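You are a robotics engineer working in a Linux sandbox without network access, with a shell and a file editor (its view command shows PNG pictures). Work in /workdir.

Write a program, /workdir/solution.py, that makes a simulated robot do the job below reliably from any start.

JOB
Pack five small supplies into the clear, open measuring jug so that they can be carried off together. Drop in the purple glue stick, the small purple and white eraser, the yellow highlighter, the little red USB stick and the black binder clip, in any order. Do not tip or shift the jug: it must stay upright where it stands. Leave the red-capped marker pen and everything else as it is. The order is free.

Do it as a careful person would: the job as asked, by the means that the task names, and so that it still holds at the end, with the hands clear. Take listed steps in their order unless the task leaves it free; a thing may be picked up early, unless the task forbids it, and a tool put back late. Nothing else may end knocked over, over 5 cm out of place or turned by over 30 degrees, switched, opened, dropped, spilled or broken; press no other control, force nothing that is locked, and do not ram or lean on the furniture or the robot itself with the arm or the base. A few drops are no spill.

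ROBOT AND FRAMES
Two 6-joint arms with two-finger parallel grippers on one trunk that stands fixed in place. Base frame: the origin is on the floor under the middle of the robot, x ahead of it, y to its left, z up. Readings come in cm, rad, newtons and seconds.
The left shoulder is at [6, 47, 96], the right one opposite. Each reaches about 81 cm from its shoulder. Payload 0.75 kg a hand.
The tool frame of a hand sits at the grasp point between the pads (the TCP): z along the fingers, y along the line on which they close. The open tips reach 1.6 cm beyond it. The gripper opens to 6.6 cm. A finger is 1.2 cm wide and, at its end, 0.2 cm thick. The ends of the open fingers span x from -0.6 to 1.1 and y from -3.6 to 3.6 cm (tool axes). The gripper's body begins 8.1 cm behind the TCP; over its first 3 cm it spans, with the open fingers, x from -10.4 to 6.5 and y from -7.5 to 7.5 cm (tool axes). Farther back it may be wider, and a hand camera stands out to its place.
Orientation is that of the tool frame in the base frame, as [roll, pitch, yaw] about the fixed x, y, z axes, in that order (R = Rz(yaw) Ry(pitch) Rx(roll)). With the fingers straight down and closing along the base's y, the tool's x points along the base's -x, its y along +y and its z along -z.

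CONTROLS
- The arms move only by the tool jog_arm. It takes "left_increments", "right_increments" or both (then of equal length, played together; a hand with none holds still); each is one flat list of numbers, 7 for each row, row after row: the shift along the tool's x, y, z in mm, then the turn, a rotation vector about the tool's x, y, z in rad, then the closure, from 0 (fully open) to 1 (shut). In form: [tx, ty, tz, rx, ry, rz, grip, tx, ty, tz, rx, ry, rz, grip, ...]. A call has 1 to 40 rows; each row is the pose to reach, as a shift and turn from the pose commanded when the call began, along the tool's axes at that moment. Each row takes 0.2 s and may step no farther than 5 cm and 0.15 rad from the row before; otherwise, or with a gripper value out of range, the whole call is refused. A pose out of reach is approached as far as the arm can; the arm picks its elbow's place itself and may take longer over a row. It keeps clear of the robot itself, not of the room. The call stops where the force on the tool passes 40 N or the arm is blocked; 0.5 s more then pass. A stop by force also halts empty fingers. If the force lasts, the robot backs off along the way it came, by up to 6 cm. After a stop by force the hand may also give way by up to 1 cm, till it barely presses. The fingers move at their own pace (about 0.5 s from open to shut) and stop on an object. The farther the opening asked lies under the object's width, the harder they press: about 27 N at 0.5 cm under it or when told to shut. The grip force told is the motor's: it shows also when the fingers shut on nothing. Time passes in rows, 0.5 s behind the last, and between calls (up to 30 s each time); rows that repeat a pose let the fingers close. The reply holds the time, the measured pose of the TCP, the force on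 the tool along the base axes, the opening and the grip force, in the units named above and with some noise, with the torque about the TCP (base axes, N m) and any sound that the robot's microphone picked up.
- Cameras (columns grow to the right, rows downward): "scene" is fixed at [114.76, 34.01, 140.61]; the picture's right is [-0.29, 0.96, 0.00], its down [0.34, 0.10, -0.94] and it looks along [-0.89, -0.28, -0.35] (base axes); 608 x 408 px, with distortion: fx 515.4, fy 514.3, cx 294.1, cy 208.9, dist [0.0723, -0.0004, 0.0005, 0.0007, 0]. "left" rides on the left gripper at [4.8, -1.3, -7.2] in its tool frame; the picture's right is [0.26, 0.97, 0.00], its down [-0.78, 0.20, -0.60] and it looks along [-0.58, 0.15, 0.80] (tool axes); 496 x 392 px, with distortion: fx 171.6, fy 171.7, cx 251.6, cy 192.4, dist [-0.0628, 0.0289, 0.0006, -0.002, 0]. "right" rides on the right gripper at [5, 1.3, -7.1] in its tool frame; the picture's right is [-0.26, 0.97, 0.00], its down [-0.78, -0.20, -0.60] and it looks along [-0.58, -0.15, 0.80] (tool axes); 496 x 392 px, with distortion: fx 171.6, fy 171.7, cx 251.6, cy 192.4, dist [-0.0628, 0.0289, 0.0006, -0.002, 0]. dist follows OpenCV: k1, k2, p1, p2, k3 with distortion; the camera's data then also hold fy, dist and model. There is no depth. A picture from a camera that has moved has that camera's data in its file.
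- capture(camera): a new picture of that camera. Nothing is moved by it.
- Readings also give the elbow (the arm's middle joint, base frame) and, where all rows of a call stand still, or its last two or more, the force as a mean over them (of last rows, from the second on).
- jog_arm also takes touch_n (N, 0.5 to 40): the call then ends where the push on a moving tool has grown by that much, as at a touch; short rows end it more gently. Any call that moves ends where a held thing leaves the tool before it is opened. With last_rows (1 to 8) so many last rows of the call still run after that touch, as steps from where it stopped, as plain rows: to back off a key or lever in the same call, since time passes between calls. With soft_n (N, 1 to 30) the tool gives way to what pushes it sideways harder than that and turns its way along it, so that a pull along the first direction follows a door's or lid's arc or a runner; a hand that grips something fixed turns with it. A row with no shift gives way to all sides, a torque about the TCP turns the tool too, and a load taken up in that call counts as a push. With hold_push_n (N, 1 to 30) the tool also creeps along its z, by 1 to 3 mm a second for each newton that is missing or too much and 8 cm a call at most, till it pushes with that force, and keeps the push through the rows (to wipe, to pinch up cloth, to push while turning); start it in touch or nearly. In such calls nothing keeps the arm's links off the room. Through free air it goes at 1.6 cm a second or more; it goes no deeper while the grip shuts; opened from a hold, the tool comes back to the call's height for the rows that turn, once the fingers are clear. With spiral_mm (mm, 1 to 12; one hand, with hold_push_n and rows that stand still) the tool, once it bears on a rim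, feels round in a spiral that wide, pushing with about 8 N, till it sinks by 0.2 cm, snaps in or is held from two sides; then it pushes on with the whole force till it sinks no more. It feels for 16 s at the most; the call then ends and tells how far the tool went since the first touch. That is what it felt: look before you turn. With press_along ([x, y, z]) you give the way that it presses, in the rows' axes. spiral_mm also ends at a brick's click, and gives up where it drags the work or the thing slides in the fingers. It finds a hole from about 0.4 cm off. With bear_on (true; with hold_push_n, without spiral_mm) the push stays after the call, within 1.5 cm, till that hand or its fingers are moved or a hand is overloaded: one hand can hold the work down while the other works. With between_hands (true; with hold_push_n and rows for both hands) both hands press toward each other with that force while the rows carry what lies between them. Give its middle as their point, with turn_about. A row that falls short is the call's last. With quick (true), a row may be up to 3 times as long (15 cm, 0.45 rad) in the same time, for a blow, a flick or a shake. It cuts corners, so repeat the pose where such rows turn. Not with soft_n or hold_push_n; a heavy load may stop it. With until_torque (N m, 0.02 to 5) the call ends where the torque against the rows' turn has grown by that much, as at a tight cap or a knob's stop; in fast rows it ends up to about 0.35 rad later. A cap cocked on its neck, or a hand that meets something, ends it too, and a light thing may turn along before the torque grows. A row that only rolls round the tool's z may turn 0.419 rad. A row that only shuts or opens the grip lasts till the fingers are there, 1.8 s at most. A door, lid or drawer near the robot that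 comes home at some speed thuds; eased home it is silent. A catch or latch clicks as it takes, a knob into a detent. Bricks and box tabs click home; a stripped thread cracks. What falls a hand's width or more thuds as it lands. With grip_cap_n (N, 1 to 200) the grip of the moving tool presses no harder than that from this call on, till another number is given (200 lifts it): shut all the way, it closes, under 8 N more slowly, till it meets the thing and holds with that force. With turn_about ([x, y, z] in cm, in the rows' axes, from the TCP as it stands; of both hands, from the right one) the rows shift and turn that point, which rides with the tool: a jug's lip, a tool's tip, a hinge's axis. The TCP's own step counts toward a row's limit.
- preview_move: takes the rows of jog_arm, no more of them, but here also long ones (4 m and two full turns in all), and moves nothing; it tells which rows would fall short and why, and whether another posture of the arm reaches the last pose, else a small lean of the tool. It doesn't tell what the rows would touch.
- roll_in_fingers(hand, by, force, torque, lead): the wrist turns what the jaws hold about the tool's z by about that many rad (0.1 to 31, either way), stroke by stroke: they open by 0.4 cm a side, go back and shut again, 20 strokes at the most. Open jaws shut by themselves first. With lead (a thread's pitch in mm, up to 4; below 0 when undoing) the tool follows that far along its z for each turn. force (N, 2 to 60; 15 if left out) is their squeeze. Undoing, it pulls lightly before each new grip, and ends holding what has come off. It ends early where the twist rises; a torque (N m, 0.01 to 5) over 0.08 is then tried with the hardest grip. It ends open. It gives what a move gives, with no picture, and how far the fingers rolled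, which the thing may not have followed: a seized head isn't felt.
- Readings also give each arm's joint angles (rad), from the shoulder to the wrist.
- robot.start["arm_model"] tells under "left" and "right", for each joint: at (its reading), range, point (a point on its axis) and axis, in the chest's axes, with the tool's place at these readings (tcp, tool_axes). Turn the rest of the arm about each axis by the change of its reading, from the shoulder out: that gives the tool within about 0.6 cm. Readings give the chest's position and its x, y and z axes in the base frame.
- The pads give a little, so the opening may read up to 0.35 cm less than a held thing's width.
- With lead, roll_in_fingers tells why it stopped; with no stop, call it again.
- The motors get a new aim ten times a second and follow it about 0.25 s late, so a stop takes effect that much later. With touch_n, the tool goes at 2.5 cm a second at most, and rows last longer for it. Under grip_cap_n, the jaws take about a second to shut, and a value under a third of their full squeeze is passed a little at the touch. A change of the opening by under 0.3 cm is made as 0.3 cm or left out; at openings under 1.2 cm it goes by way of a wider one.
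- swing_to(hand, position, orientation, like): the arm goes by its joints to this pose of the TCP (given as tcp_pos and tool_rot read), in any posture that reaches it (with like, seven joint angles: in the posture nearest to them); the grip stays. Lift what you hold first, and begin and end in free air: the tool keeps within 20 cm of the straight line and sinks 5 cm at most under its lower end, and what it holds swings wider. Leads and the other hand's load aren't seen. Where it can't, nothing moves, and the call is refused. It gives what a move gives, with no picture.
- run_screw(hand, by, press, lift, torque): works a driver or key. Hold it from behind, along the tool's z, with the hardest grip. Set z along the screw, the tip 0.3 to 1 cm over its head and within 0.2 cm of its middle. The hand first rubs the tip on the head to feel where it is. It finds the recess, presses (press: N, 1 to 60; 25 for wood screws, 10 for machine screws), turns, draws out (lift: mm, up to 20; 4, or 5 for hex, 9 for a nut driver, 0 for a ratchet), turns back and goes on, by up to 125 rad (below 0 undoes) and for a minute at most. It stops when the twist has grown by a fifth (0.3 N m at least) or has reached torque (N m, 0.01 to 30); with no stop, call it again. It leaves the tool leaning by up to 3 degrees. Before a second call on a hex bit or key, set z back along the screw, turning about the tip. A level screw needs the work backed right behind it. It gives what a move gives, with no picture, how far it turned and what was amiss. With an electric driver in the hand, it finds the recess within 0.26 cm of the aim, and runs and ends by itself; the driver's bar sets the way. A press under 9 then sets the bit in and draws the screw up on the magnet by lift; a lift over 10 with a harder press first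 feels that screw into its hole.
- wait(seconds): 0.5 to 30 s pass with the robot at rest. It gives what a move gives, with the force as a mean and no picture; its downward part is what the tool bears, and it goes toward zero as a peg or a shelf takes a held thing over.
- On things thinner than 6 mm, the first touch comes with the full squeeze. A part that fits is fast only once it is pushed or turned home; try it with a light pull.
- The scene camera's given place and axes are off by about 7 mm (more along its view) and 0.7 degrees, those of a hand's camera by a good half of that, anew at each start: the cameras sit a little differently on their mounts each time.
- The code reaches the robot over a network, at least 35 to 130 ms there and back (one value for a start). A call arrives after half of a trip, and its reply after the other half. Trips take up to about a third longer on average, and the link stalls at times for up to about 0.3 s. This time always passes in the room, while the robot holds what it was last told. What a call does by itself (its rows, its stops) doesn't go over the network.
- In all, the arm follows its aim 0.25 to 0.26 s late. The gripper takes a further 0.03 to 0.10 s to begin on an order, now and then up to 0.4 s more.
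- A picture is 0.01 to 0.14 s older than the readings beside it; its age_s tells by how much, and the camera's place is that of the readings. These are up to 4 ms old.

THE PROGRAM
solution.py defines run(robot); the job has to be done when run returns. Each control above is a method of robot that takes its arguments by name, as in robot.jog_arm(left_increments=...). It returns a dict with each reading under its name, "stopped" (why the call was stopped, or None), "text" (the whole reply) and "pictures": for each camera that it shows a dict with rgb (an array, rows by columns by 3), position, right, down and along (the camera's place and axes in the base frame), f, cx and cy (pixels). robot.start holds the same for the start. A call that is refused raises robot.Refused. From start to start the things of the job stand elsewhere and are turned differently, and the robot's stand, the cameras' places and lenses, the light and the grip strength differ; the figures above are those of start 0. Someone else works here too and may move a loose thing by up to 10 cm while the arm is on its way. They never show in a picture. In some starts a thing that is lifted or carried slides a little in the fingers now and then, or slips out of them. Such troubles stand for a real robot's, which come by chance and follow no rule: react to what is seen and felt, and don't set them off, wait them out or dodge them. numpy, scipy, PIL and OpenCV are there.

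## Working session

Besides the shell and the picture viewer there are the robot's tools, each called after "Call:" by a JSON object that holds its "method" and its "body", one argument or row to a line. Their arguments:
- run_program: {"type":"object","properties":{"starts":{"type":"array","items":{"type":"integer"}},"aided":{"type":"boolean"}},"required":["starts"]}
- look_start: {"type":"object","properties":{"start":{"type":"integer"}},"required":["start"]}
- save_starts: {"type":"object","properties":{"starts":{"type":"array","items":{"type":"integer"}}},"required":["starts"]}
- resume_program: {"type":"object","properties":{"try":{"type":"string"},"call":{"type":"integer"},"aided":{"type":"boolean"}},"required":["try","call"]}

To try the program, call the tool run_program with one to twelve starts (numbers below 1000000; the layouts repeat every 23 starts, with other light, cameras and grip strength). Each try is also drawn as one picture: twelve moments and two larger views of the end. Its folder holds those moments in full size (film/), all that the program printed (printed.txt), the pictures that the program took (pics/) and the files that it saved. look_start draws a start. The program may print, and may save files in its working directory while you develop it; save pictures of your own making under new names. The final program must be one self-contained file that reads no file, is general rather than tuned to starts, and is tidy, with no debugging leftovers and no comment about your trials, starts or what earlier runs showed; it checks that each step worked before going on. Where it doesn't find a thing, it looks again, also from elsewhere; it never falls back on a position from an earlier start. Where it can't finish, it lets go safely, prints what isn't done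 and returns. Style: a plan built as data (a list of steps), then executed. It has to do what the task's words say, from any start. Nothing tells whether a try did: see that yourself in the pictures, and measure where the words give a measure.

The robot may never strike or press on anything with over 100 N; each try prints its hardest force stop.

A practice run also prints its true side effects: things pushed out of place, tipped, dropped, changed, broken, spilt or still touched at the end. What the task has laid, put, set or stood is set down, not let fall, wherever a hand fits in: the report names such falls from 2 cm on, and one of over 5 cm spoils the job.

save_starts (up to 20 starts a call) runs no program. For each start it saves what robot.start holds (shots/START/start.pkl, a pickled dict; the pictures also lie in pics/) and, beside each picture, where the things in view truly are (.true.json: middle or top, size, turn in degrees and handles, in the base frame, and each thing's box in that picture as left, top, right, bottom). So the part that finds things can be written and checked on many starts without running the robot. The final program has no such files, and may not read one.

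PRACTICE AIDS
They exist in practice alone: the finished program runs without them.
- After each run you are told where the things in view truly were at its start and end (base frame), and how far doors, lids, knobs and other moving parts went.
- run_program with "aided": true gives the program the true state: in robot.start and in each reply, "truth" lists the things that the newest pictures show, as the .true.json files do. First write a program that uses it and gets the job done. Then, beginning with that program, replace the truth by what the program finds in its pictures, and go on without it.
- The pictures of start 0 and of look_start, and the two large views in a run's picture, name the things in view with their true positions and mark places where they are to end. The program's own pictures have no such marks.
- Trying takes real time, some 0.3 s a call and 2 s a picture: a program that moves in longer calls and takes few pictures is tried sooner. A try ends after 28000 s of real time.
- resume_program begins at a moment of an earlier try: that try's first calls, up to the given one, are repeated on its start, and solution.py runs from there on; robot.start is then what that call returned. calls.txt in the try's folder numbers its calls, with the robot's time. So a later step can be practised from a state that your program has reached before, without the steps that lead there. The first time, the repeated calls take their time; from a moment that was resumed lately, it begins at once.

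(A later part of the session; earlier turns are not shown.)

```bash
cd /workdir/dev; cat src/a_base.py src/d_job.py
```

```text
"""Pack five small supplies into the measuring jug.

Lengths are in cm and angles in rad, in the base frame. A tool pose is the vector
[x, y, z, lean about x, lean about y, yaw]; with its last three at zero the fingers
point straight down and close along y.
"""
import itertools
from collections import Counter, namedtuple

import cv2
import numpy as np
from scipy.ndimage import map_coordinates
from scipy.optimize import least_squares, minimize
from scipy.spatial.transform import Rotation

UP = np.array([0.0, 0.0, 1.0])
FINGERS_DOWN = np.diag([-1.0, 1.0, -1.0])
TABLE_Z = 85.0
BENCH_DEPTH = 38.0
COMPASS = np.array([[np.cos(angle), np.sin(angle)] for angle in np.radians(np.arange(0, 360, 15))])

# Reach that is left unused: along a nearly straight arm the joints' friction reads as a large force.
ELBOW_SPARE = 4.2
ARM_STIFFNESS = 10.0
SIDES = ("left", "right")
NO_LOAD = np.zeros((0, 3))
OPEN_WIDTH = 6.6
TIP = np.array([0.25, 0.0, 1.6])
# Cross sections of a finger: z, x from, x to, then y from and y to beyond half the opening.
FINGER_SECTIONS = np.array([
    [1.6, -0.25, 0.75, 0.0, 0.15],
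    [-3.4, -2.05, 2.2, 0.45, 2.2],
    [-4.5, -2.45, 3.1, 0.55, 2.6],
    [-5.7, -2.8, 3.3, 0.6, 2.9],
    [-6.6, -2.8, 0.0, 0.6, 2.9],
])
# Opposite corners of the gripper's rail, its camera, its housing and the wrist.
GRIPPER_BODY = [
    ((-2.4, -7.5, -11.3), (2.4, 7.5, -8.1)),
    ((4.0, -3.0, -11.0), (6.7, 3.0, -7.0)),
    ((-12.5, -2.3, -16.0), (-6.0, 2.3, -10.8)),
    ((-3.2, -3.2, -24.0), (3.2, 3.2, -11.3)),
]
# The outline of a finger as its hand's camera sees it: x, y beyond half the opening, z.
FINGER_OUTLINE = np.array([[1.35, 1.55, -1.5], [0.75, 0.08, 1.6], [-0.25, 0.0, 1.6], [-2.41, 0.6, -4.5]])


# ---------------------------------------------------------------- geometry

def unit(v):
    return v / np.maximum(np.linalg.norm(v, axis=-1, keepdims=True), 1e-9)


def dot(a, b):
    return np.sum(a * b, axis=-1)


def wrap(angle, period=2 * np.pi):
    return (angle + period / 2) % period - period / 2


def turn(rotation_vector):
    return Rotation.from_rotvec(rotation_vector).as_matrix()


def heading(angle):
    return np.stack([np.cos(angle), np.sin(angle), np.zeros_like(angle)], axis=-1)


def on_table(xy, height=0.0):
    return np.array([xy[0], xy[1], TABLE_Z + height])


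def combinations(*axes):
    return np.array(list(itertools.product(*axes)), dtype=float)


def box_edges(low, high, spacing=1.2):
    """Points along the twelve edges of a box."""
    axes = [np.linspace(a, b, int(np.ceil((b - a) / spacing)) + 1) for a, b in zip(low, high)]
    points = combinations(*axes)
    return points[(np.isclose(points, low) | np.isclose(points, high)).sum(axis=1) >= 2]


def orientation(pose):
    """The rotation matrix of a pose, or of each of many."""
    return turn(pose[..., 3:] * [1, 1, 0]) @ turn(pose[..., 3:] * UP) @ FINGERS_DOWN


def as_pose(position, rotation):
    fingers = rotation[..., 2]
    lean = unit(np.cross(fingers, UP)) * np.arccos(np.clip(-fingers[..., 2:], -1, 1))
    level = turn(-lean) @ rotation @ FINGERS_DOWN
    yaw = np.arctan2(level[..., 1, :1], level[..., 0, :1])
    return np.concatenate([position, lean[..., :2], yaw], axis=-1)


def shifted(pose, shift):
    moved = np.array(pose, dtype=float)
    moved[..., :3] += shift
    return moved


def carried(poses, points):
    """Where points of the tool frame are at each pose."""
    return poses[..., None, :3] + points @ np.swapaxes(orientation(poses), -1, -2)


def leaning(position, yaw, lean):
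    """The pose whose fingers close level and lean away from the camera's side."""
    yaw, lean = np.asarray(yaw, dtype=float), np.asarray(lean, dtype=float)
    return np.concatenate([position, np.cross(heading(yaw), UP) * lean[..., None] + yaw[..., None] * UP], axis=-1)


def drawn_back(poses, distance):
    return shifted(poses, -np.asarray(distance)[..., None] * orientation(poses)[..., 2])


def paced(poses, step, angle_step=0.1):
    """Evenly spaced poses along the line through the given ones, without the first."""
    change = np.diff(poses, axis=0)
    steps = np.maximum(np.linalg.norm(change[:, :3], axis=1) / step, np.linalg.norm(change[:, 3:], axis=1) / angle_step)
    passed = np.append(0, np.cumsum(steps + 1e-6))
    stations = np.linspace(0, passed[-1], int(np.ceil(passed[-1])) + 1)[1:]
    return np.column_stack([np.interp(stations, passed, column) for column in np.transpose(poses)])


# ---------------------------------------------------------------- pictures

def sample(image, pixels, outside=0.0):
    return map_coordinates(image, [pixels[..., 1], pixels[..., 0]], order=1, cval=outside, output=float)


def fill_hull(mask, pixels, value=1):
    corners = np.clip(np.round(pixels), -5000, 5000).astype(np.int32)
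    cv2.fillConvexPoly(mask, cv2.convexHull(corners), value)
    return mask


def grown(mask, pixels):
    kernel = cv2.getStructuringElement(cv2.MORPH_ELLIPSE, (2 * pixels + 1,) * 2)
    return cv2.dilate(mask.astype(np.uint8), kernel) > 0


class View:
    """A picture without lens distortion, with the place of its camera."""

    def __init__(self, picture, camera):
        self.camera = camera
        self.focal = np.array([picture["f"], picture.get("fy", picture["f"])])
        self.centre = np.array([picture["cx"], picture["cy"]])
        matrix = np.array([[self.focal[0], 0, self.centre[0]], [0, self.focal[1], self.centre[1]], [0, 0, 1]])
        rgb = np.ascontiguousarray(picture["rgb"], dtype=np.uint8)
        rows, columns = rgb.shape[:2]
        distortion = np.array(picture.get("dist", np.zeros(5)), dtype=float)
        x, y = cv2.initUndistortRectifyMap(matrix, distortion, None, matrix, (columns, rows), cv2.CV_32FC1)
        self.rgb = cv2.remap(rgb, x, y, cv2.INTER_CUBIC, borderMode=cv2.BORDER_REPLICATE)
        self.grey = cv2.cvtColor(self.rgb, cv2.COLOR_RGB2GRAY)
        self.free = np.zeros((rows, columns), np.uint8)
        self.free[1:-1, 1:-1] = ((x > 0) & (x < columns - 1) & (y > 0) & (y < rows - 1))[1:-1, 1:-1]
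        self.position = np.array(picture["position"], dtype=float)
        axes = np.array([picture["right"], picture["down"], picture["along"]], dtype=float)
        self.rotation = Rotation.from_matrix(axes.T).as_matrix()

    def pixels_of(self, local):
        return local[..., :2] / np.maximum(local[..., 2:], 0.2) * self.focal + self.centre

    def project(self, points):
        return self.pixels_of((points - self.position) @ self.rotation)

    def local_rays(self, pixels):
        flat = (pixels - self.centre) / self.focal
        return unit(np.concatenate([flat, np.ones_like(flat[..., :1])], axis=-1))

    def on_level(self, pixels, height=0.0):
        """Where the pixels' rays meet the level that lies this high over the table."""
        rays = self.local_rays(pixels) @ self.rotation.T
        return self.position + rays * (TABLE_Z + height - self.position[2]) / np.minimum(rays[..., 2:], -1e-3)

    def sees(self, points):
        return sample(self.free, self.project(points)) > 0.99

    def outline(self, points):
        return fill_hull(np.zeros_like(self.free), self.project(points)) > 0

    def straight_edges(self):
        """The two ends of each straight edge, in pixels."""
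        detector = cv2.createLineSegmentDetector(cv2.LSD_REFINE_STD, 0.9, 0.7, 1.5)
        found = detector.detect((255 * (self.grey / 255.0) ** 0.7).astype(np.uint8))[0]
        ends = np.zeros((0, 2, 2)) if found is None else found.reshape(-1, 2, 2).astype(float)
        keep = np.linalg.norm(ends[:, 1] - ends[:, 0], axis=1) > 14
        for share in (0.15, 0.5, 0.85):
            keep &= sample(self.free, share * ends[:, 0] + (1 - share) * ends[:, 1]) > 0.99
        return ends[keep]

    def edge_planes(self):
        """For each straight edge, the normal of its plane through the camera, and its length."""
        ends = self.straight_edges()
        rays = self.local_rays(ends)
        return unit(np.cross(rays[:, 0], rays[:, 1])), np.linalg.norm(ends[:, 1] - ends[:, 0], axis=1)


def square_up(normals, lengths, axes, spread, guesses):
    """The small turns about each edge's axes that best make the edges run along x, y or z."""
    noise = np.hypot(0.003, 0.35 / lengths)
    effect = np.cross(axes, normals[:, None])

    def agreement(angles):
        miss = np.abs(normals + np.einsum("k,nkj->nj", angles, effect)).min(axis=1)
        return np.sqrt(lengths) @ np.exp(-0.5 * miss ** 2 / (noise ** 2 + 0.015 ** 2))

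    angles = np.array(max(guesses, key=agreement))
    for sweep in range(12):
        turned = normals
        for k in reversed(range(len(angles))):
            turned = Rotation.from_rotvec(axes[:, k] * angles[k]).apply(turned)
        nearest = np.eye(3)[np.abs(turned).argmin(axis=1)]
        miss = dot(turned, nearest)
        slope = dot(axes, np.cross(turned, nearest)[:, None])
        weight = 1 / (noise * (1 + (miss / np.hypot(2 * noise, 0.03 * 0.6 ** sweep)) ** 2)) ** 2
        stiffness = (slope.T * weight) @ slope + np.diag(4 / spread ** 2)
        angles = angles - np.linalg.solve(stiffness, slope.T @ (weight * miss) + 4 * angles / spread ** 2)
    return angles


# ---------------------------------------------------------------- arms

def gripper_points(opening):
    """Points along the edges of the fingers and of the gripper's body, in the tool frame."""
    levels = np.arange(TIP[2], FINGER_SECTIONS[-1, 0], -0.8)
    sections = [np.interp(-levels, -FINGER_SECTIONS[:, 0], column) for column in FINGER_SECTIONS.T]
    finger = np.vstack([combinations((x0, x1), (y0, y1), [z]) for z, x0, x1, y0, y1 in zip(*sections)])
    finger[:, 1] += opening / 2
    return np.vstack([finger, finger * [1, -1, 1], *(box_edges(low, high, 1.6) for low, high in GRIPPER_BODY)])


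class Setback(Exception):
    """A step did not work out."""


class Arm:
    """One arm with its gripper and camera. Poses are the true ones, not the motors' readings."""

    # How far off the base, shoulder, forearm, wrist bend, wrist roll and camera mount may read.
    OFFSET_SPREAD = np.radians([1.0, 1.0, 3.5, 2.5, 3.0, 0.4, 0.4])

    def __init__(self, robot, side):
        self.robot, self.side, self.reading = robot, side, robot.start
        model = robot.start["arm_model"][side]
        points = np.array(model["point"], dtype=float)
        shoulder, elbow, wrist = points[1], points[3], points[5]
        self.shoulder = np.array(robot.start["chest position"]) + shoulder @ np.array(robot.start["chest axes"])
        self.upper_arm = np.linalg.norm(elbow - shoulder)
        self.forearm = np.linalg.norm(wrist - elbow)
        self.hand = np.linalg.norm(model["tcp"] - wrist)
        self.outward = np.sign(self.shoulder[1])
        self.offsets = np.zeros(len(self.OFFSET_SPREAD))
        self.opening = OPEN_WIDTH
        self.load = NO_LOAD
        self.mount = None
        self.edges = []

    def read(self):
        rotation = Rotation.from_euler("xyz", self.reading[self.side + "_tool_rot"]).as_matrix()
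        return np.array(self.reading[self.side + "_tcp_pos"], dtype=float), rotation

    @property
    def width(self):
        return self.reading[self.side + "_grip_width"]

    @property
    def holding(self):
        return self.width > 0.5

    @property
    def push(self):
        return self.reading[self.side + "_ft_force"][2]

    @property
    def pose(self):
        position, rotation = self.read()
        shift, correction = self.misreading(position, rotation)
        pose = as_pose(position + shift, correction @ rotation)
        return self.unwound(pose, self.reading[self.side + "_joint angles"][-1])

    @property
    def shape(self):
        return np.vstack([gripper_points(self.opening), self.load])

    def bearing(self, point):
        return np.arctan2(point[..., 1] - self.shoulder[1], point[..., 0] - self.shoulder[0])

    def unwound(self, pose, wrist_roll=0.0):
        """The same pose, with the yaw by which the wrist gets there."""
        middle = self.bearing(pose) + self.outward * wrist_roll
        return np.concatenate([pose[..., :5], (middle + wrap(pose[..., 5] - middle))[..., None]], axis=-1)

    def skeleton(self, position, rotation):
        """The elbow, the wrist and the axes that the offsets turn about."""
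        wrist = position - self.hand * rotation[..., 2]
        reach = np.linalg.norm(wrist - self.shoulder, axis=-1, keepdims=True)
        ahead = (wrist - self.shoulder) / reach
        across = unit(np.cross(UP, ahead))
        along = (reach ** 2 + self.upper_arm ** 2 - self.forearm ** 2) / (2 * reach)
        rise = np.sqrt(np.maximum(self.upper_arm ** 2 - along ** 2, 0))
        elbow = self.shoulder + along * ahead + rise * np.cross(ahead, across)
        forearm = unit(wrist - elbow)
        x, y, z = np.moveaxis(rotation, -1, 0)
        axes = [np.broadcast_to(UP, z.shape), across, forearm, unit(np.cross(forearm, z)), z, x, y]
        return elbow, wrist, np.stack(axes, axis=-2)

    def misreading(self, position, rotation, joints=5):
        """The shift and the turn from the pose that is read to the true one."""
        axes = self.skeleton(position, rotation)[2]
        total = np.eye(3)
        for k in range(joints):
            total = total @ turn(axes[..., k, :] * self.offsets[k])
        return np.cross(self.offsets[2:4] @ axes[..., 2:4, :], self.hand * (rotation[..., 2] + UP)), total

    def as_read(self, poses):
        position, wanted = poses[..., :3], orientation(poses)
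        rotation = wanted
        for _ in range(2):
            shift, correction = self.misreading(position, rotation)
            position, rotation = poses[..., :3] - shift, np.swapaxes(correction, -1, -2) @ wanted
        return position, rotation

    def slack(self, poses):
        """What is left to the arm's limits (cm, or steps of 0.1 rad): in stretch, and in all."""
        _, wrist, axes = self.skeleton(*self.as_read(poses))
        _, across, forearm, bend_axis, z, _, y = np.moveaxis(axes, -2, 0)
        reach = self.upper_arm + self.forearm - ELBOW_SPARE - np.linalg.norm(wrist - self.shoulder, axis=-1)
        bend = np.arccos(np.clip(dot(forearm, z), -1, 1))
        twist = np.arccos(np.clip(dot(across, bend_axis), -1, 1))
        yaw = poses[..., 5] - self.bearing(poses)
        roll = yaw + wrap(np.arctan2(dot(np.cross(y, bend_axis), z), dot(y, bend_axis)) - yaw)
        stretch = np.minimum(reach, 10 * (2.13 - bend))
        return stretch, np.min([stretch, 10 * (bend - 0.4), 10 * (1.4 - twist), 10 * (2.95 - np.abs(roll))], axis=0)

    def within_reach(self, poses, distance=0.0):
        """The poses drawn back by distance, the fingers leant away from the shoulder as far as the arm needs it."""
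        poses = np.array(poses, dtype=float)
        away = np.cross(heading(self.bearing(poses)), UP)
        for _ in range(30):
            short = np.maximum(-self.slack(drawn_back(poses, distance))[0], 0)
            if short.max() < 0.05:
                break
            poses[..., 3:] += away * np.minimum(short / (self.hand + distance), 0.1)[..., None]
< truncated lines 349-510 >
        if self.world.room(arm.pose, arm.shape) < TRAVEL_ROOM or arm.pose[2] < TABLE_Z + 12:
            arm.move(plan_retreat(self.world, arm), step=1.5, tolerance=1.0)
        self.world.margin = MARGINS[0]

    def rest(self):
        if self.arm:
            self.travel(self.arm, self.station(self.arm, *REST), tolerance=3.0)
            self.arm = None

    def notice(self, views, least_quality=GOOD_SIGHT, packed_too=False):
        """Take note of the things that show well enough on the table. Returns all that may be showing."""
        world = self.world
        forms = [form for form in FORMS if packed_too or form.name not in world.packed]
        seen = [one for view in views for one in sightings(view, forms, world.bench, world.jug)]
        found = identify(seen, world.things, world.packed)
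        for name, (thing, quality) in found.items():
            unexpected = name in world.things or name in world.packed
            if quality > (FAIR_SIGHT if in_place(thing, world.things) else CLEAR_SIGHT if unexpected else least_quality):
                world.things[name] = thing
        world.packed = [name for name in world.packed if name not in world.things]
        return found

    def forget(self, name):
        if name in self.world.things:
            self.last_seen[name] = self.world.things.pop(name).xy

    def sweep(self, near=None):
        """Views of the whole work strip, one by one, from other places each time and starting near a place."""
        shift = next(self.sweep_shifts)
        places = combinations((-36, -20, -6, 6, 20, 36), (7, 20))[:, ::-1] + [self.world.bench[0], shift]
        if near is not None:
            places = [near] + sorted(places, key=lambda xy: (xy[1] * near[1] < 0, np.linalg.norm(xy - near)))
        for xy in places:
            arm = self.arms["left" if xy[1] > 0 else "right"]
            for pose in viewpoints(self.world, arm, xy, 0.0, 0.0)[:1]:
                self.travel(arm, pose, tolerance=3.0)
                if arm.opening < OPEN_WIDTH:
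                    arm.set_opening(OPEN_WIDTH)
                yield arm.look()

    # Getting to know the bench.

    def look_around(self, side):
        arm, change = self.arms[side], np.array(next(self.lookout_changes[side]))
        snapshots = [arm.snapshot()]
        for lookout in LOOKOUTS:
            self.travel(arm, self.station(arm, *lookout + change))
            snapshots.append(arm.snapshot())
        self.survey += arm.calibrate(snapshots)

    def locate_bench(self):
        self.world.bench = find_bench(self.survey)
        if self.world.bench is None:
            raise Setback("the edges of the bench are not to be seen")
        place, evidence = find_jug(self.survey, np.array([self.world.bench[0] + 13.5, 0]), (10.5, 25))
        if np.sum(evidence > 0.35) < 2:
            raise Setback("the jug is not to be seen")
        self.world.jug = place
        self.world.handles = find_handle(self.survey, place)

    def locate_jug(self, side, beyond=4.0):
        """Measure the jug's place with the camera of a hand that is to reach into it. Returns the view."""
        arm, world, views = self.arms[side], self.world, []
        poses = viewpoints(world, arm, world.jug, 0.42, beyond)[:1] + viewpoints(world, arm, world.jug, 0.3, -5)[1:]
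        for pose in poses:
            self.travel(arm, pose)
            views.append(arm.look())
            _, there = find_jug(views, world.jug, (1.5, 1.5))
            other, elsewhere = find_jug(views, np.array([world.bench[0] + 13.5, world.jug[1]]), (10.5, 12))
            log("jug", _, there, other, elsewhere)
            if len(views) > 1 and elsewhere.mean() > max(0.38, there.mean() + 0.15):
                world.jug, self.jug_views, self.jug_places = other, {side: [] for side in SIDES}, {}
            elif there[-1] < max(0.25, elsewhere[-1] - 0.1):
                continue
            self.jug_views[side].append(views[-1])
            world.jug = self.jug_places[side] = find_jug(self.jug_views[side][-4:], world.jug, (2.0, 2.0))[0]
            log("  fused", world.jug)
            return views[-1]
        raise Setback("the jug is not to be seen")

    def locate_things(self):
        views = self.survey + self.jug_views["left"] + self.jug_views["right"]
        self.world.handles = find_handle(views, self.world.jug)
        self.notice(views)
        self.surveyed = True
        log("bench", self.world.bench, "handles", np.degrees(self.world.handles), list(self.world.things))

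    # Packing one thing.

    def find(self, name):
        things, views = self.world.things, []
        for view in self.sweep(self.last_seen.get(name)) if name not in things else ():
            views.append(view)
            self.notice(views[-2:])
            if name in things:
                return
        self.notice(views, FAIR_SIGHT)
        if name not in things:
            raise Setback(f"the {name} is not to be seen on the table")

    def aim(self, name, from_close):
        """Look at the thing from where the hand is, and bring the grasp into line with it."""
        _, before, pose, opening = self.grasp
        now, quality = self.notice([self.arm.look()]).get(name, (None, 0.0))
        if now is None or np.linalg.norm(now.xy - before.xy) > 2.0:
            raise Setback(f"the {name} is not where it was")
        if quality <= FAIR_SIGHT:
            if from_close:
                return
            raise Setback(f"the {name} does not show well from here")
        turned = 0.0 if now.form.shape == "upright" else wrap(now.yaw - before.yaw, np.pi)
        log("  aim", now.xy, now.xy - before.xy, np.degrees(wrap(now.yaw - before.yaw)))
        if now.form != before.form or abs(turned) > 0.3:
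            raise Setback(f"the {name} lies otherwise than it did")
        rotation = turn(turned * UP)
        position = on_table(now.xy) + rotation @ (pose[:3] - on_table(before.xy))
        self.grasp = self.grasp._replace(thing=now, pose=np.append(position, rotation @ pose[3:] + turned * UP))
        path = approach(self.grasp, np.linspace(0, HOVER, 9))
        if self.world.room(path, gripper_points(opening), ("table", name)).min() < 0:
            raise Setback(f"the hand has no room at the {name}")

    def choose_grasp(self, name):
        """Each time that a thing proves hard to get at, the hand may go nearer to the obstacles."""
        self.target = name
        self.tries[name] += 1
        for margin in MARGINS[:self.tries[name]]:
            self.world.margin = margin
            self.grasp = plan_grasp(self.world, self.arms.values(), self.world.things[name], self.failed_grasps)
            if self.grasp:
                log(name, self.grasp.arm.side, self.grasp.pose[:3], np.degrees(self.grasp.pose[3:]), self.grasp.opening, margin)
                return
        raise Setback(f"no hand can get at the {name}")

    def hover(self, name):
        self.travel(self.grasp.arm, approach(self.grasp, [HOVER])[0], tolerance=0.8)
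        self.arm.set_opening(self.grasp.opening)
        self.aim(name, from_close=False)

    def close_in(self, name):
        self.arm.move(approach(self.grasp, np.linspace(HOVER - 1, 5.5, 6)), step=1.5, tolerance=0.5)
        self.aim(name, from_close=True)

    def go_down(self):
        """Go the last bit of the way to the grasp; beside a thing that lies, until the tips are on the table."""
        arm, thing, pose, _ = self.grasp
        if thing.form.shape == "upright":
            arm.move(approach(self.grasp, [4.5]), step=1.0, tolerance=0.3)
            arm.move(approach(self.grasp, [3, 1.5, 0]), step=0.7, tolerance=0.3)
            return
        arm.move(approach(self.grasp, [4, 2.6]), step=0.8, tolerance=0.25)
        for _ in range(3):
            arm.follow([drawn_back(pose, min(arm.pose[2] - pose[2], 0.3)), shifted(pose, -0.5 * UP)], step=0.4)
            log("  touch", arm.pose[2] - pose[2], arm.reading[arm.side + "_ft_force"], bool(arm.reading["stopped"]))
            if arm.reading["stopped"] or arm.push > TOUCH or arm.pose[2] < pose[2] + 0.1:
                break
        if arm.push > TOUCH + 2:
            arm.follow(shifted(arm.pose, (arm.push - TOUCH) / ARM_STIFFNESS * UP))
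        if arm.pose[2] > pose[2] + 0.9:
            raise Setback("the fingers met something above the table")

    def grip(self, name):
        arm = self.arm
        self.go_down()
        arm.set_opening(0.0)
        log("  grip", arm.pose[:3] - self.grasp.pose[:3], np.degrees(arm.pose[3:] - self.grasp.pose[3:]), arm.width, arm.push)
        if not any(abs(arm.width + 0.1 - form.width) < 0.55 for form in FORMS if form.name == name):
            raise Setback(f"the fingers did not get the {name}")
        arm.load = load_of(self.grasp.thing, arm.pose)
        self.forget(name)

    def check_hold(self, name):
        if not self.arm.holding:
            raise Setback(f"the {name} has slipped from the fingers")

    def lift(self, name):
        self.retreat()
        self.check_hold(name)

    def carry(self, name):
        self.locate_jug(self.arm.side)
        self.check_hold(name)

    def drop(self, name):
        arm = self.arm
        pose, _ = plan_drop(self.world, arm, arm.load, arm.width)
        if pose is None:
            raise Setback(f"the {name} does not go into the jug as it is held")
        rise = TABLE_Z + JUG_HEIGHT + 3.5 - carried(pose, arm.shape)[:, 2].min()
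        path = arm.within_reach(np.linspace(shifted(pose, rise * UP), pose, 8))
        self.travel(arm, path[0], tolerance=0.6)
        arm.move(path[1:3], step=1.0, tolerance=0.4)
        arm.move(path[3:], step=1.0, tolerance=0.5)
        log("  drop", pose[:3], np.degrees(pose[3:]), arm.pose[:3] - pose[:3], arm.width, "mid", carried(arm.pose, arm.load).mean(axis=0) - on_table(self.world.jug))
        self.check_hold(name)
        arm.set_opening(arm.width + 1.4)
        arm.load, self.grasp = NO_LOAD, None
        self.world.packed.append(name)
        arm.move(path[-2::-1], step=1.0, tolerance=1.0)

    def confirm(self, name):
        """The thing must show in the jug or, if it is hidden in there, nowhere on the table."""
        views = [self.locate_jug(self.arm.side)]
        if not shows_in_jug(views[0], name, self.world.bench, self.world.jug):
            views.extend(self.sweep())
        self.notice(views, packed_too=True)
        if name not in self.world.packed:
            raise Setback(f"the {name} has landed beside the jug")

    def inspect(self):
        """Look the table over; what shows there does not count as packed."""
        self.notice(list(self.sweep()), packed_too=True)
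        self.inspected = list(self.world.packed)

    # After a setback.

    def note_loss(self):
        """If the load has slipped out, note where: it fell into the jug, or is to be looked for."""
        arm = self.arm
        if arm and len(arm.load) and not arm.holding:
            place = carried(arm.pose, arm.load).mean(axis=0)[:2]
            self.last_seen[self.target], arm.load = place, NO_LOAD
            if np.linalg.norm(place - self.world.jug) < jug_radius(JUG_HEIGHT) + 2:
                self.world.packed.append(self.target)

    def put_back(self):
        """Set a thing that is still held down where it was taken."""
        arm, grasp = self.arm, self.grasp
        if arm and len(arm.load):
            if np.linalg.norm((arm.pose - grasp.pose)[:3]) > 4:
                self.retreat()
                self.travel(arm, approach(grasp, [HOVER])[0], tolerance=0.8)
                arm.move(approach(grasp, np.linspace(HOVER - 1, 5.5, 6)), step=1.5)
            self.go_down()
            arm.load = NO_LOAD

    def put_down(self):
        """Lower a thing that is still held straight down, as far as there is room."""
        arm = self.arm
        if arm and len(arm.load):
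            path = shifted(np.tile(arm.pose, (80, 1)), -0.5 * np.arange(80)[:, None] * UP)
            arm.follow(path[np.argmin(self.world.room(path, arm.shape) > 0)], step=0.8)
            arm.load = NO_LOAD

    def back_off(self):
        """Open the fingers, get the hand into free air, and trust no more where the thing was."""
        arm, grasp = self.arm, self.grasp
        if grasp:
            self.failed_grasps.append(grasp)
            grasp.arm.set_opening(grasp.opening)
            self.grasp = None
        self.forget(self.target)
        if arm and self.surveyed:
            self.retreat()


# ---------------------------------------------------------------- the plan

SUPPLIES = ["highlighter", "glue stick", "eraser", "USB stick", "binder clip"]
ROUNDS = 3
ATTEMPTS = 4

Step = namedtuple("Step", "action arguments", defaults=[()])
# Steps that belong together, and the test that tells whether they have done their work.
Stage = namedtuple("Stage", "steps done")

SURVEY = [
    *(Step(Job.look_around, (side,)) for side in SIDES),
    Step(Job.locate_bench),
    *(Step(Job.locate_jug, (side, beyond)) for side in SIDES for beyond in (-8, 2)),
    Step(Job.locate_things),
]
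PACKING = [Job.find, Job.choose_grasp, Job.hover, Job.close_in, Job.grip, Job.lift, Job.carry, Job.drop, Job.confirm]
RECOVERIES = [[Step(Job.note_loss), Step(unload), Step(Job.back_off)]
              for unload in (Job.put_back, Job.put_back, Job.put_down, Job.put_down)]
PARKINGS = [[Step(Job.rest)], [Step(Job.back_off), Step(Job.rest)]]


def packing_stage(name):
    return Stage([Step(action, (name,)) for action in PACKING], lambda job: name in job.world.packed)


def build_plan():
    """Survey the bench, then pack and inspect in rounds, of which the later ones take up what is left."""
    survey = Stage(SURVEY, lambda job: job.surveyed)
    inspection = Stage([Step(Job.inspect)], lambda job: job.inspected == job.world.packed)
    return [survey, *[*map(packing_stage, SUPPLIES), inspection] * ROUNDS]


def run(robot):
    job = Job(robot)

    def execute(steps):
        for step in steps:
            try:
                step.action(job, *step.arguments)
            except (Setback, robot.Refused) as setback:
                print(f"{step.action.__name__}: {setback}")
                return False
        return True

    def work_on(stage):
        """Try a stage until it is done, recovering in between. Returns whether the job can go on."""
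        for _ in range(ATTEMPTS):
            if stage.done(job) or execute(stage.steps):
                break
            if not any(execute(recovery) for recovery in RECOVERIES):
                return False
        return job.surveyed

    for stage in build_plan():
        if not work_on(stage):
            break
    if not any(execute(parking) for parking in PARKINGS):
        print("Not done: one hand is not back at its resting place.")
    missing = [name for name in SUPPLIES if name not in job.world.packed]
    print("Not done: still to pack: " + ", ".join(missing) if missing else "All five supplies are in the jug.")
```

```bash
cd /workdir/dev; sed -n 340,470p src/a_base.py; sed -n 1,52p src/d_job.py
```

```text
    def within_reach(self, poses, distance=0.0):
        """The poses drawn back by distance, the fingers leant away from the shoulder as far as the arm needs it."""
        poses = np.array(poses, dtype=float)
        away = np.cross(heading(self.bearing(poses)), UP)
        for _ in range(30):
            short = np.maximum(-self.slack(drawn_back(poses, distance))[0], 0)
            if short.max() < 0.05:
                break
            poses[..., 3:] += away * np.minimum(short / (self.hand + distance), 0.1)[..., None]
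        return drawn_back(poses, distance)

    def jog(self, increments, **options):
        rows = np.column_stack([increments, np.full(len(increments), 1 - self.opening / OPEN_WIDTH)])
        self.reading = self.robot.jog_arm(**{self.side + "_increments": rows.ravel().tolist()}, **options)
        return self.reading["stopped"]

    def follow(self, poses, step=2.5, **options):
        """Move through the poses, by step each row. Returns why the move was stopped, if it was."""
        while len(poses):
            poses = paced(np.vstack([self.pose, poses]), step)
            position, rotation = self.read()
            positions, rotations = self.as_read(poses[:20])
            turns = Rotation.from_matrix(rotation.T @ rotations).as_rotvec()
            if self.jog(np.hstack([10 * (positions - position) @ rotation, turns]), **options):
                return self.reading["stopped"]
            poses = poses[20:]
            if len(poses) and len(paced([self.pose, poses[0]], 2.5)) > 3:
                return f"the {self.side} hand falls behind its way"
        return None

    def move(self, poses, step=2.5, tolerance=0.8):
        """Move through the poses, and make up for what the soft joints lack of the last one."""
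        goal = np.atleast_2d(poses)[-1]
        for _ in range(4):
            if self.follow(poses, step):
                raise Setback(self.reading["stopped"])
            if np.linalg.norm((self.pose - goal) * [1, 1, 0.6, 5, 5, 3]) < tolerance:
                return
            poses = goal
        if np.linalg.norm((self.pose - goal)[:3]) > tolerance + 1.0:
            raise Setback(f"the {self.side} hand does not get where it should")

    def set_opening(self, opening):
        self.opening = float(np.clip(opening, 0, OPEN_WIDTH))
        self.jog(np.zeros((3, 6)))

    def snapshot(self, picture=None):
        """A picture of this hand's camera, with the hand's readings."""
        picture = picture or self.robot.capture(camera=self.side)["pictures"][self.side]
        return View(picture, self.side), *self.read(), self.width

    def calibrate(self, snapshots):
        """Learn the camera's place from the open fingers and the offsets from the room's edges."""
        self.mount = self.find_mount(snapshots)
        for snapshot in snapshots:
            self.note_edges(*snapshot)
        steps = np.radians(np.arange(-9, 9.1, 1.5))
        self.fit_offsets(combinations([0], [0], steps, steps[1:-1], steps, [0], [0]))
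        return [self.place_camera(*snapshot[:3]) for snapshot in snapshots]

    def look(self):
        snapshot = self.snapshot()
        self.note_edges(*snapshot)
        self.fit_offsets([self.offsets])
        return self.place_camera(*snapshot[:3])

    def find_mount(self, snapshots):
        lens = snapshots[0][0]
        given = np.mean([(view.position - at) @ rotation for view, at, rotation, _ in snapshots], axis=0)
        axes = Rotation.from_matrix([rotation.T @ view.rotation for view, _, rotation, _ in snapshots])
        axes = axes.mean().as_matrix()
        blend = np.mean([view.grey for view, _, _, _ in snapshots], axis=0)
        points, normals = [], []
        for side in (-1, 1):
            corners = (FINGER_OUTLINE + [0, OPEN_WIDTH / 2, 0]) * [1, side, 1]
            for a, b, count in zip(corners, corners[1:], (10, 4, 12)):
                along = side * unit(lens.pixels_of((b - given) @ axes) - lens.pixels_of((a - given) @ axes))
                points.extend(np.linspace(a, b, count + 2)[1:-1])
                normals.extend([[-along[1], along[0]]] * count)
        points, normals = np.array(points), np.array(normals)

        def contrast(places, image, gap):
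            pixels = lens.pixels_of((points - places[..., None, :]) @ axes)
            outer, inner = sample(image, pixels + gap * normals), sample(image, pixels - gap * normals)
            return np.mean((outer - inner) / np.sqrt(outer + inner + 10), axis=-1)

        steps = np.arange(-1.8, 1.81, 0.15)
        places = given + combinations(steps, steps, steps)
        rough = places[contrast(places, cv2.GaussianBlur(blend, (0, 0), 1.5), 3).argmax()]
        sharp = cv2.GaussianBlur(blend, (0, 0), 0.8)
        simplex = np.vstack([rough, rough + 0.1 * np.eye(3)])
        best = minimize(lambda place: -contrast(place, sharp, 1), rough, method="Nelder-Mead",
                        options={"initial_simplex": simplex, "xatol": 0.005})
        return best.x, axes

    def note_edges(self, view, position, rotation, width):
        """Blank out the gripper and its load, and keep the straight edges of the rest."""
        place, axes = self.mount
        view.free[int(0.86 * len(view.free)):] = 0
        for side, k in itertools.product((-1, 1), range(len(FINGER_SECTIONS) - 1)):
            corners = [[x, side * (width / 2 + y), z + 0.1] for z, x0, x1, y0, y1 in FINGER_SECTIONS[k:k + 2]
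                       for x in (x0 - 0.12, x1 + 0.12) for y in (y0 - 0.12, y1 + 0.12)]
            fill_hull(view.free, view.pixels_of((corners - place) @ axes), 0)
        if len(self.load):
            fill_hull(view.free, view.pixels_of((self.load - place) @ axes), 0)
        if position[2] > TABLE_Z + 15:
            normals, lengths = view.edge_planes()
            joint_axes = np.tile(self.skeleton(position, rotation)[2], (len(lengths), 1, 1))
            self.edges.append((normals @ (rotation @ axes).T, lengths, joint_axes))

    def fit_offsets(self, guesses):
        normals, lengths, axes = (np.concatenate(column) for column in zip(*self.edges))
        if len(lengths) > 20:
            self.offsets = square_up(normals, lengths, axes, self.OFFSET_SPREAD, guesses)

    def place_camera(self, view, position, rotation):
        place, axes = self.mount
        shift, correction = self.misreading(position, rotation)
        view.position = position + shift + correction @ rotation @ place
        view.rotation = self.misreading(position, rotation, len(self.offsets))[1] @ rotation @ axes
        return view


# ---------------------------------------------------------------- the steps of the job

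# Where the left hand first looks around from: x, y, z, yaw and lean. The right hand mirrors it.
LOOKOUTS = [(31, 38, 112, 0.0, 0.05), (33, 20, 112, -0.45, 0.1), (41, 30, 113, -1.57, 0.0), (40, 15, 112, -1.2, 0.2)]
LOOKOUT_CHANGES = [(0, 0, 0, 0, 0), (-4, -6, 1, 0.25, 0.1), (-2, 7, -2, -0.25, 0.1)]
REST = (28, 42, 114, 0.0, 0.0)
FAIR_SIGHT, GOOD_SIGHT, CLEAR_SIGHT = 0.17, 0.27, 0.35
# The upward force (N) that is more than the friction of a sinking arm.
TOUCH = 10.0


class Job:
    """The steps of the job. Each raises Setback unless it finds that it has worked."""

    def __init__(self, robot):
        self.arms = {side: Arm(robot, side) for side in SIDES}
        self.world = World()
        self.arm = None
        self.target = None
        self.tries = Counter()
        self.grasp = None
        self.failed_grasps = []
        self.last_seen = {}
        self.survey = []
        self.jug_views = {side: [] for side in SIDES}
        self.jug_places = {}
        self.lookout_changes = {side: itertools.cycle(LOOKOUT_CHANGES) for side in SIDES}
        self.sweep_shifts = itertools.cycle([0.0, 7.0, -7.0])
        self.surveyed = False
        self.inspected = []

    # Moving and looking.

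    def station(self, arm, x, y, z, yaw, lean):
        return arm.within_reach(leaning([x, arm.outward * y, z], arm.outward * yaw, lean))

    def travel(self, arm, goal, tolerance=1.5):
        """Take the arm to the goal, once the other one is out of the way."""
        if self.arm is not arm:
            self.rest()
            self.arm, self.world.jug = arm, self.jug_places.get(arm.side, self.world.jug)
        if self.world.jug is None:
            arm.move(arm.within_reach(paced([arm.pose, goal], 2.0)), tolerance=3.0)
        else:
            arm.move(plan_route(self.world, arm, goal), tolerance=tolerance)

    def retreat(self):
        arm = self.arm
        if self.world.room(arm.pose, arm.shape) < TRAVEL_ROOM or arm.pose[2] < TABLE_Z + 12:
            arm.move(plan_retreat(self.world, arm), step=1.5, tolerance=1.0)
        self.world.margin = MARGINS[0]
```

```bash
cd /workdir/dev; cat src/b1_bench.py src/b2_jug.py src/b3_things.py
```

```text
# ---------------------------------------------------------------- finding the bench

def find_bench(views):
    """The near left corner of the table top: its edges are bright inside and dark outside."""
    corner = []
    for axis, inward, low, high in ((0, 1, 15.0, 45.0), (1, -1, 35.0, 85.0)):
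        places, weights = [], []
        for view in views:
            ends = view.on_level(view.straight_edges())
            run, middle = np.abs(ends[:, 1] - ends[:, 0]), ends.mean(axis=1)
            step = inward * np.eye(3)[axis]
            inside, outside = ([sample(view.grey, view.project(middle + side * depth * step), np.nan)
                                for depth in (1, 3, 6)] for side in (1, -1))
            distance = np.linalg.norm(middle - view.position, axis=1)
            keep = ((run[:, axis] < 0.06 * run[:, 1 - axis]) & (middle[:, axis] > low) & (middle[:, axis] < high)
                    & (np.min(inside, axis=0) > 1.1 * np.max(outside, axis=0)) & (distance < 65))
            if corner:
                keep &= np.abs(ends[..., 0].min(axis=1) - corner[0] - 9) < 13
            places.extend(middle[keep, axis])
            weights.extend((run[:, 1 - axis] / distance ** 2)[keep])
        if not places:
            return None
        places, weights = np.array(places), np.array(weights)
        agree = np.abs(places - places[:, None]) < 1.0
        corner.append(np.average(places, weights=weights * agree[(agree @ weights).argmax()]))
    return np.array(corner)


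# ---------------------------------------------------------------- finding the jug

JUG_HEIGHT = 14.5
JUG_FILL = 3.3
HANDLE_RADIUS = 9.35


def jug_radius(height):
    return 4.6 + 0.088 * height


def shading(view):
    """The log of the red light, which the jug dims most; nan where the gripper hides it."""
    image = np.log(cv2.GaussianBlur(view.rgb[..., 0].astype(np.float32), (0, 0), 1.0) + 8)
    return np.where(grown(view.free == 0, 2), np.nan, image)


def brightening(view, image, points, outward, faint=0.03):
    """From -1 to 1, how clearly an edge that is brighter outward runs through each point."""
    pixels = view.project(points)
    normal = 1.5 * unit(view.project(points + 0.2 * outward) - pixels)
    across, along = (sample(image, pixels + step, np.nan) - sample(image, pixels - step, np.nan)
                     for step in (normal, normal[..., ::-1] * [1, -1]))
    return np.nan_to_num(across * np.abs(across) / (across ** 2 + 3 * along ** 2 + faint ** 2))


def jug_evidence(view, places):
    """For each place, how well the foot, the fill line and the flanks of a jug there show."""
    feet = np.column_stack([places, np.full(len(places), TABLE_Z)])
    x, y, z = (view.position - feet).T
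    flank = np.arccos(np.minimum(jug_radius(z) / np.maximum(np.hypot(x, y), 0.1), 1))[:, None]
    ring = np.linspace(-np.pi, np.pi, 24, endpoint=False)
    foot, rise = ring[np.abs(ring) < 1.4], np.linspace(0.7, 10, 9)
    angles = np.hstack([np.tile(np.append(foot, ring), (len(places), 1)), flank * np.repeat([-1, 1], len(rise))])
    heights = np.concatenate([np.zeros(len(foot)), np.full(len(ring), JUG_FILL), rise, rise])[:, None]
    outward = heading(np.arctan2(y, x)[:, None] + angles)
    points = feet[:, None] + heights * UP + jug_radius(heights) * outward
    return brightening(view, shading(view), points, outward).mean(axis=1)


def find_jug(views, middle, spread):
    """The place of the jug's axis within spread of the middle, and the evidence of each view for it."""
    for span, step in ((spread, 0.5), ((0.6, 0.6), 0.1)):
        places = middle + combinations(*(np.arange(-half, half + 0.01, step) for half in span))
        evidence = np.array([jug_evidence(view, places) for view in views])
        best = np.sum(np.maximum(evidence, 0) ** 2, axis=0).argmax()
        middle = places[best]
    return middle, evidence[:, best]


def find_handle(views, jug):
    """Each direction in which the jug's handle may stand: an upright strip, darker than its sides."""
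    angles = np.radians(np.arange(0.0, 360, 6))
    bar = on_table(jug) + HANDLE_RADIUS * heading(angles)[:, None] + np.linspace(3, 10, 15)[:, None] * UP
    shifts = np.linspace(-0.6, 0.6, 9)[:, None, None, None]
    votes = {view.camera: np.zeros(len(angles)) for view in views}
    for view in views:
        across, image = unit(np.cross(bar - view.position, UP)), shading(view)
        sides = [np.max([brightening(view, image, bar + (shifts + side * half) * across, side * across).mean(axis=-1)
                         for half in (0.6, 0.8, 1.0)], axis=0) for side in (-1, 1)]
        off_flank = np.abs(np.abs(dot(across[:, 0], heading(angles))) * HANDLE_RADIUS - jug_radius(3)) > 1.1
        votes[view.camera] += off_flank * np.clip(np.min(sides, axis=0).max(axis=0), 0, 0.45) ** 2
    total = np.sum(np.sqrt(list(votes.values())), axis=0)
    return angles[total >= 0.87 * total.max()]


def jug_outline(view, jug, height=JUG_HEIGHT, margin=0.0):
    rings = [np.column_stack([jug + (jug_radius(z) + margin) * COMPASS, np.full(len(COMPASS), TABLE_Z + z)])
             for z in (0, height)]
    return view.outline(np.vstack(rings))


# ---------------------------------------------------------------- finding the small things

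# One way in which a thing can rest, and how likely that is. Length, width and height are those of its
# coloured part, and the plain tail goes on from one end of the length. The fingers close across the width,
# at one of the grips (distances along the length from the middle of the coloured part), with their tips
# no higher over the table than the ledge.
Form = namedtuple("Form", "name colour shape length width height tail grips ledge odds")
FORMS = [
    Form("glue stick", "purple", "upright", 2.4, 2.4, 3.6, 6.1, [0.0], 7.0, 1.0),
    Form("glue stick", "purple", "round", 3.6, 2.4, 2.4, 6.1, [3.0, 1.0, 5.0], 1.7, 0.7),
    Form("eraser", "purple", "block", 3.6, 2.2, 1.2, 2.5, [0.8, -0.6, 2.4], 0.95, 1.0),
    Form("eraser", "purple", "block", 3.6, 1.2, 2.2, 2.5, [0.8, -0.6, 2.4], 1.5, 0.6),
    Form("highlighter", "yellow", "round", 11.2, 1.6, 1.6, 0.9, [0.4, -1.8, 2.6], 1.25, 1.0),
    Form("USB stick", "red", "round", 4.4, 1.9, 0.9, 1.4, [0.3, -1.0, 1.2], 0.75, 1.0),
    Form("marker pen", "red", "round", 4.3, 1.8, 1.8, 9.0, [], 0.0, 1.0),
    Form("binder clip", "black", "round", 2.0, 3.2, 1.7, 3.3, [-0.3], 0.95, 1.0),
    Form("binder clip", "black", "block", 1.6, 1.5, 3.2, 3.5, [-0.3], 1.5, 0.5),
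]
# A thing on the table: the place of its coloured part, and the direction of its tail.
Thing = namedtuple("Thing", "form xy yaw")
# A patch read as a thing: how well it shows, how it counts against other readings, and how it counts for the place.
Sighting = namedtuple("Sighting", "thing patch quality vote weight")
COLOUR_LIMITS = {"purple": 0.14, "yellow": 0.14, "red": 0.25, "black": 0.42}
JUG_COLOUR_LIMITS = {"purple": 0.09, "yellow": 0.09, "red": 0.15, "black": 0.58}


def colour_level(form):
    return form.height / 2 + (form.tail if form.shape == "upright" else 0.0)


def from_thing(thing, points):
    return on_table(thing.xy) + points @ turn(thing.yaw * UP).T


def coloured_part(form):
    """Points that span the coloured part, in the thing's own axes."""
    if form.shape == "block":
        points = combinations((-1, 1), (-1, 1), (-1, 1))
    else:
        points = np.array([[end, a, b] for end in (-1, 1) for a, b in COMPASS[::2]])
        points = np.roll(points, 2 if form.shape == "upright" else int(form.width > form.length), axis=1)
    return points * [form.length / 2, form.width / 2, form.height / 2] + colour_level(form) * UP


def whole_box(form):
    """Two opposite corners of the whole thing, in its own axes."""
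    low = np.array([-form.length / 2, -form.width / 2, 0.0])
    high = np.array([form.length / 2, form.width / 2, form.height])
    high[2 if form.shape == "upright" else 0] += form.tail
    return low, high


def colour_strength(view, colour, bench):
    """How strongly each pixel has the colour, with the table top taken as white."""
    rgb = cv2.GaussianBlur(view.rgb.astype(np.float32), (0, 0), 0.8)
    table = on_table(bench) + combinations(np.arange(1, 26), np.arange(-110, 0, 2), [0])
    pixels = view.project(table[view.sees(table)]).astype(int)
    white = np.median(rgb[pixels[:, 1], pixels[:, 0]] if len(pixels) > 10 else rgb[view.free > 0], axis=0) + 1
    red, green, blue = np.moveaxis(rgb / white, -1, 0)
    value = np.max([red, green, blue], axis=0)
    if colour == "black":
        size = int(9 * view.focal[0] / max(view.position[2] - TABLE_Z, 8)) | 1
        around = cv2.morphologyEx(value.astype(np.float32), cv2.MORPH_CLOSE, np.ones((size, size)))
        return (around - value - np.maximum(blue - green, 0)) / (around + 0.02) * view.free
    excess = {"red": red - np.maximum(green, blue) - np.abs(green - blue),
              "yellow": np.minimum(red, green) - blue,
              "purple": np.minimum(2 * (red - green), blue - green)}[colour]
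    return excess / (value + 0.12) * view.free


def blobs(mask):
    """The connected parts of a mask that are more than specks, the largest first."""
    _, labels, stats, _ = cv2.connectedComponentsWithStats(mask.astype(np.uint8))
    areas = stats[1:, cv2.CC_STAT_AREA]
    return [labels == k + 1 for k in np.argsort(-areas) if areas[k] >= 20]


def patches(view, strength, colour):
    """For each patch of the colour, its rim pixels; a black one is also cut darker, to part it from shadows."""
    grain = max(1, round(0.15 * view.focal[0] / max(view.position[2] - TABLE_Z, 8)))

    def solid(mask):
        return grown(~grown(~mask, grain), grain) if colour == "black" else mask

    coloured = solid(strength > COLOUR_LIMITS[colour])
    for blob in blobs(grown(coloured, 2 * grain if colour == "yellow" else 0)):
        patch = blob & coloured
        share = patch * strength / np.percentile(strength[patch], 80)
        cuts = [share > 0.5]
        if colour == "black":
            cuts += [cut for level in (0.7, 0.85) for cut in blobs(solid(share > level))[:1]]
        yield [cv2.convexHull(cv2.findNonZero(cut.astype(np.uint8)))[:, 0].astype(float)
               for cut in cuts if cut.sum() >= max(20, 0.4 * patch.sum())]


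def fit_form(view, rim, form):
    """Lay the form's outline onto a patch. Returns the thing, the misfit and the share that is hidden."""
    spans = rim @ COMPASS.T
    seen = spans.max(axis=0) + 0.6
    at_border = sample(grown(view.free == 0, 2).astype(np.uint8), rim, 1.0) > 0.5
    hidden = at_border[spans.argmax(axis=0)]
    flat = view.on_level(rim, colour_level(form))
    middle, (a, b), angle = cv2.minAreaRect(flat[:, :2].astype(np.float32))
    start = np.array([*middle, np.radians(angle + 90 * ((b > a) == (form.length > form.width)))])
    points = coloured_part(form)
    ball = view.project(flat.mean(axis=0) + 0.5 * np.eye(3)) - view.project(flat.mean(axis=0) - 0.5 * np.eye(3))
    scale = np.linalg.norm(ball @ COMPASS.T, axis=0)

    def misses(place):
        miss = (view.project(from_thing(Thing(form, place[:2], place[2]), points)) @ COMPASS.T).max(axis=0) - seen
        return np.append(np.where(hidden, np.minimum(miss, 0), miss) / scale, 0.1 * (place - start))

    best = least_squares(misses, start, method="lm", max_nfev=60)
    misfit = np.sqrt(np.sum(best.fun[:-3] ** 2) / max(np.sum(~hidden), 1))
    return Thing(form, best.x[:2], best.x[2]), misfit, hidden.mean()


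def flanks(view, image, thing, near, far):
    """How clearly two edges run side by side from near to far along a thing's axis; nan if hidden."""
    stations = np.linspace(near, far, 9)
    middle = from_thing(thing, combinations(stations, [0], [thing.form.height / 2]))
    across = heading(thing.yaw + np.pi / 2)
    middle = middle[view.sees(middle + 1.5 * across) & view.sees(middle - 1.5 * across)]
    if len(middle) < 4:
        return np.nan
    halves = np.arange(0.4, thing.form.width / 2 + 0.7, 0.1)[:, None, None]
    return min(np.abs(brightening(view, image, middle + side * halves * across, across, 0.07).mean(axis=1)).max()
               for side in (-1, 1))


def tail_match(view, image, thing):
    """From 0 to 1, how clearly the tail shows where it should, with nothing more at either end."""
    end, tail = thing.form.length / 2, thing.form.tail
    if thing.form.shape == "upright" or tail < 1:
        return 0.7
    strips = [(end + 0.3 * tail, end + min(0.9 * tail, 6)), (end + tail + 1.0, end + tail + 3.2), (-end - 1, -end - 3)]
    shown = np.array([flanks(view, image, thing, *strip) for strip in strips]) ** 3
    on_tail, beyond, before = np.nan_to_num(shown / (shown + 0.4 ** 3), nan=0.35)
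    return (0.15 + 0.85 * on_tail) * (1 - 0.9 * beyond) * (1 - 0.9 * before)


def read_patch(view, image, rim, form, bench):
    """The sighting of a form in a patch, or None if the patch is far off, off the bench or of no such size."""
    flat = view.on_level(rim, colour_level(form))
    depth, across = (flat.mean(axis=0)[:2] - bench) * [1, -1]
    distance = np.linalg.norm(flat.mean(axis=0) - view.position)
    if distance > 48 or not 0 < depth < BENCH_DEPTH or across < 0 or not 1.2 < np.hypot(*np.ptp(flat[:, :2], 0)) < 20:
        return None
    thing, misfit, hidden = fit_form(view, rim, form)
    tail, yaw = max((tail_match(view, image, thing._replace(yaw=yaw)), yaw) for yaw in (thing.yaw, thing.yaw + np.pi))
    fit = form.odds * (1 - hidden) ** 2 / (1 + (misfit / 0.28) ** 2) ** 2
    quality = fit * np.interp(tail, [0, 1], [0.15 if form.colour == "black" else 0.5, 1])
    return Sighting(thing._replace(yaw=yaw), None, quality, fit * tail, fit * tail / distance ** 2)


def sightings(view, forms, bench, jug):
    """Every way to read a patch of the picture as one of the forms, on the table outside the jug."""
    behind_jug, image = jug_outline(view, jug).astype(np.uint8), shading(view)
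    for colour in sorted({form.colour for form in forms}):
        for number, rims in enumerate(patches(view, colour_strength(view, colour, bench), colour)):
            rims = [rim for rim in rims if sample(behind_jug, rim).mean() < 0.6]
            for form in forms:
                readings = [read_patch(view, image, rim, form, bench) for rim in rims if form.colour == colour]
                best = max(filter(None, readings), key=lambda one: one.quality, default=None)
                if best and best.quality > 0.05:
                    yield best._replace(patch=(view, colour, number))


def in_place(thing, known, tolerance=2.5):
    return thing.form.name in known and np.linalg.norm(known[thing.form.name].xy - thing.xy) < tolerance


def shows_in_jug(view, name, bench, jug):
    colour = next(form.colour for form in FORMS if form.name == name)
    coloured = colour_strength(view, colour, bench) > JUG_COLOUR_LIMITS[colour]
    log("  in jug", name, np.sum(coloured & jug_outline(view, jug, JUG_HEIGHT - 3)))
    return np.sum(coloured & jug_outline(view, jug, JUG_HEIGHT - 3)) > 15


def identify(seen, known, packed):
    """The things that explain the sightings best, each with its best quality; a patch counts only once."""
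    def group(one):
        return [other for other in seen if other.thing.form == one.thing.form
                and np.linalg.norm(other.thing.xy - one.thing.xy) < 2.0]

    def support(one):
        name = one.thing.form.name
        odds = 2.5 if in_place(one.thing, known) else 0.5 if name in known else 0.3 if name in packed else 1.0
        return odds * sum(other.vote for other in group(one))

    found = {}
    while seen:
        best = max(seen, key=support)
        members = group(best)
        weights = np.array([one.weight for one in members])
        ways = np.exp(1j * np.array([one.thing.yaw for one in members]))
        axis = np.sqrt(weights @ ways ** 2)
        yaw = np.angle(axis if (weights @ ways / axis).real > 0 else -axis)
        form, used = best.thing.form, {one.patch for one in members}
        thing = Thing(form, np.average([one.thing.xy for one in members], axis=0, weights=weights), yaw)
        found[form.name] = thing, max(one.quality for one in members)
        seen = [one for one in seen if one.thing.form.name != form.name and one.patch not in used]
    return found
```

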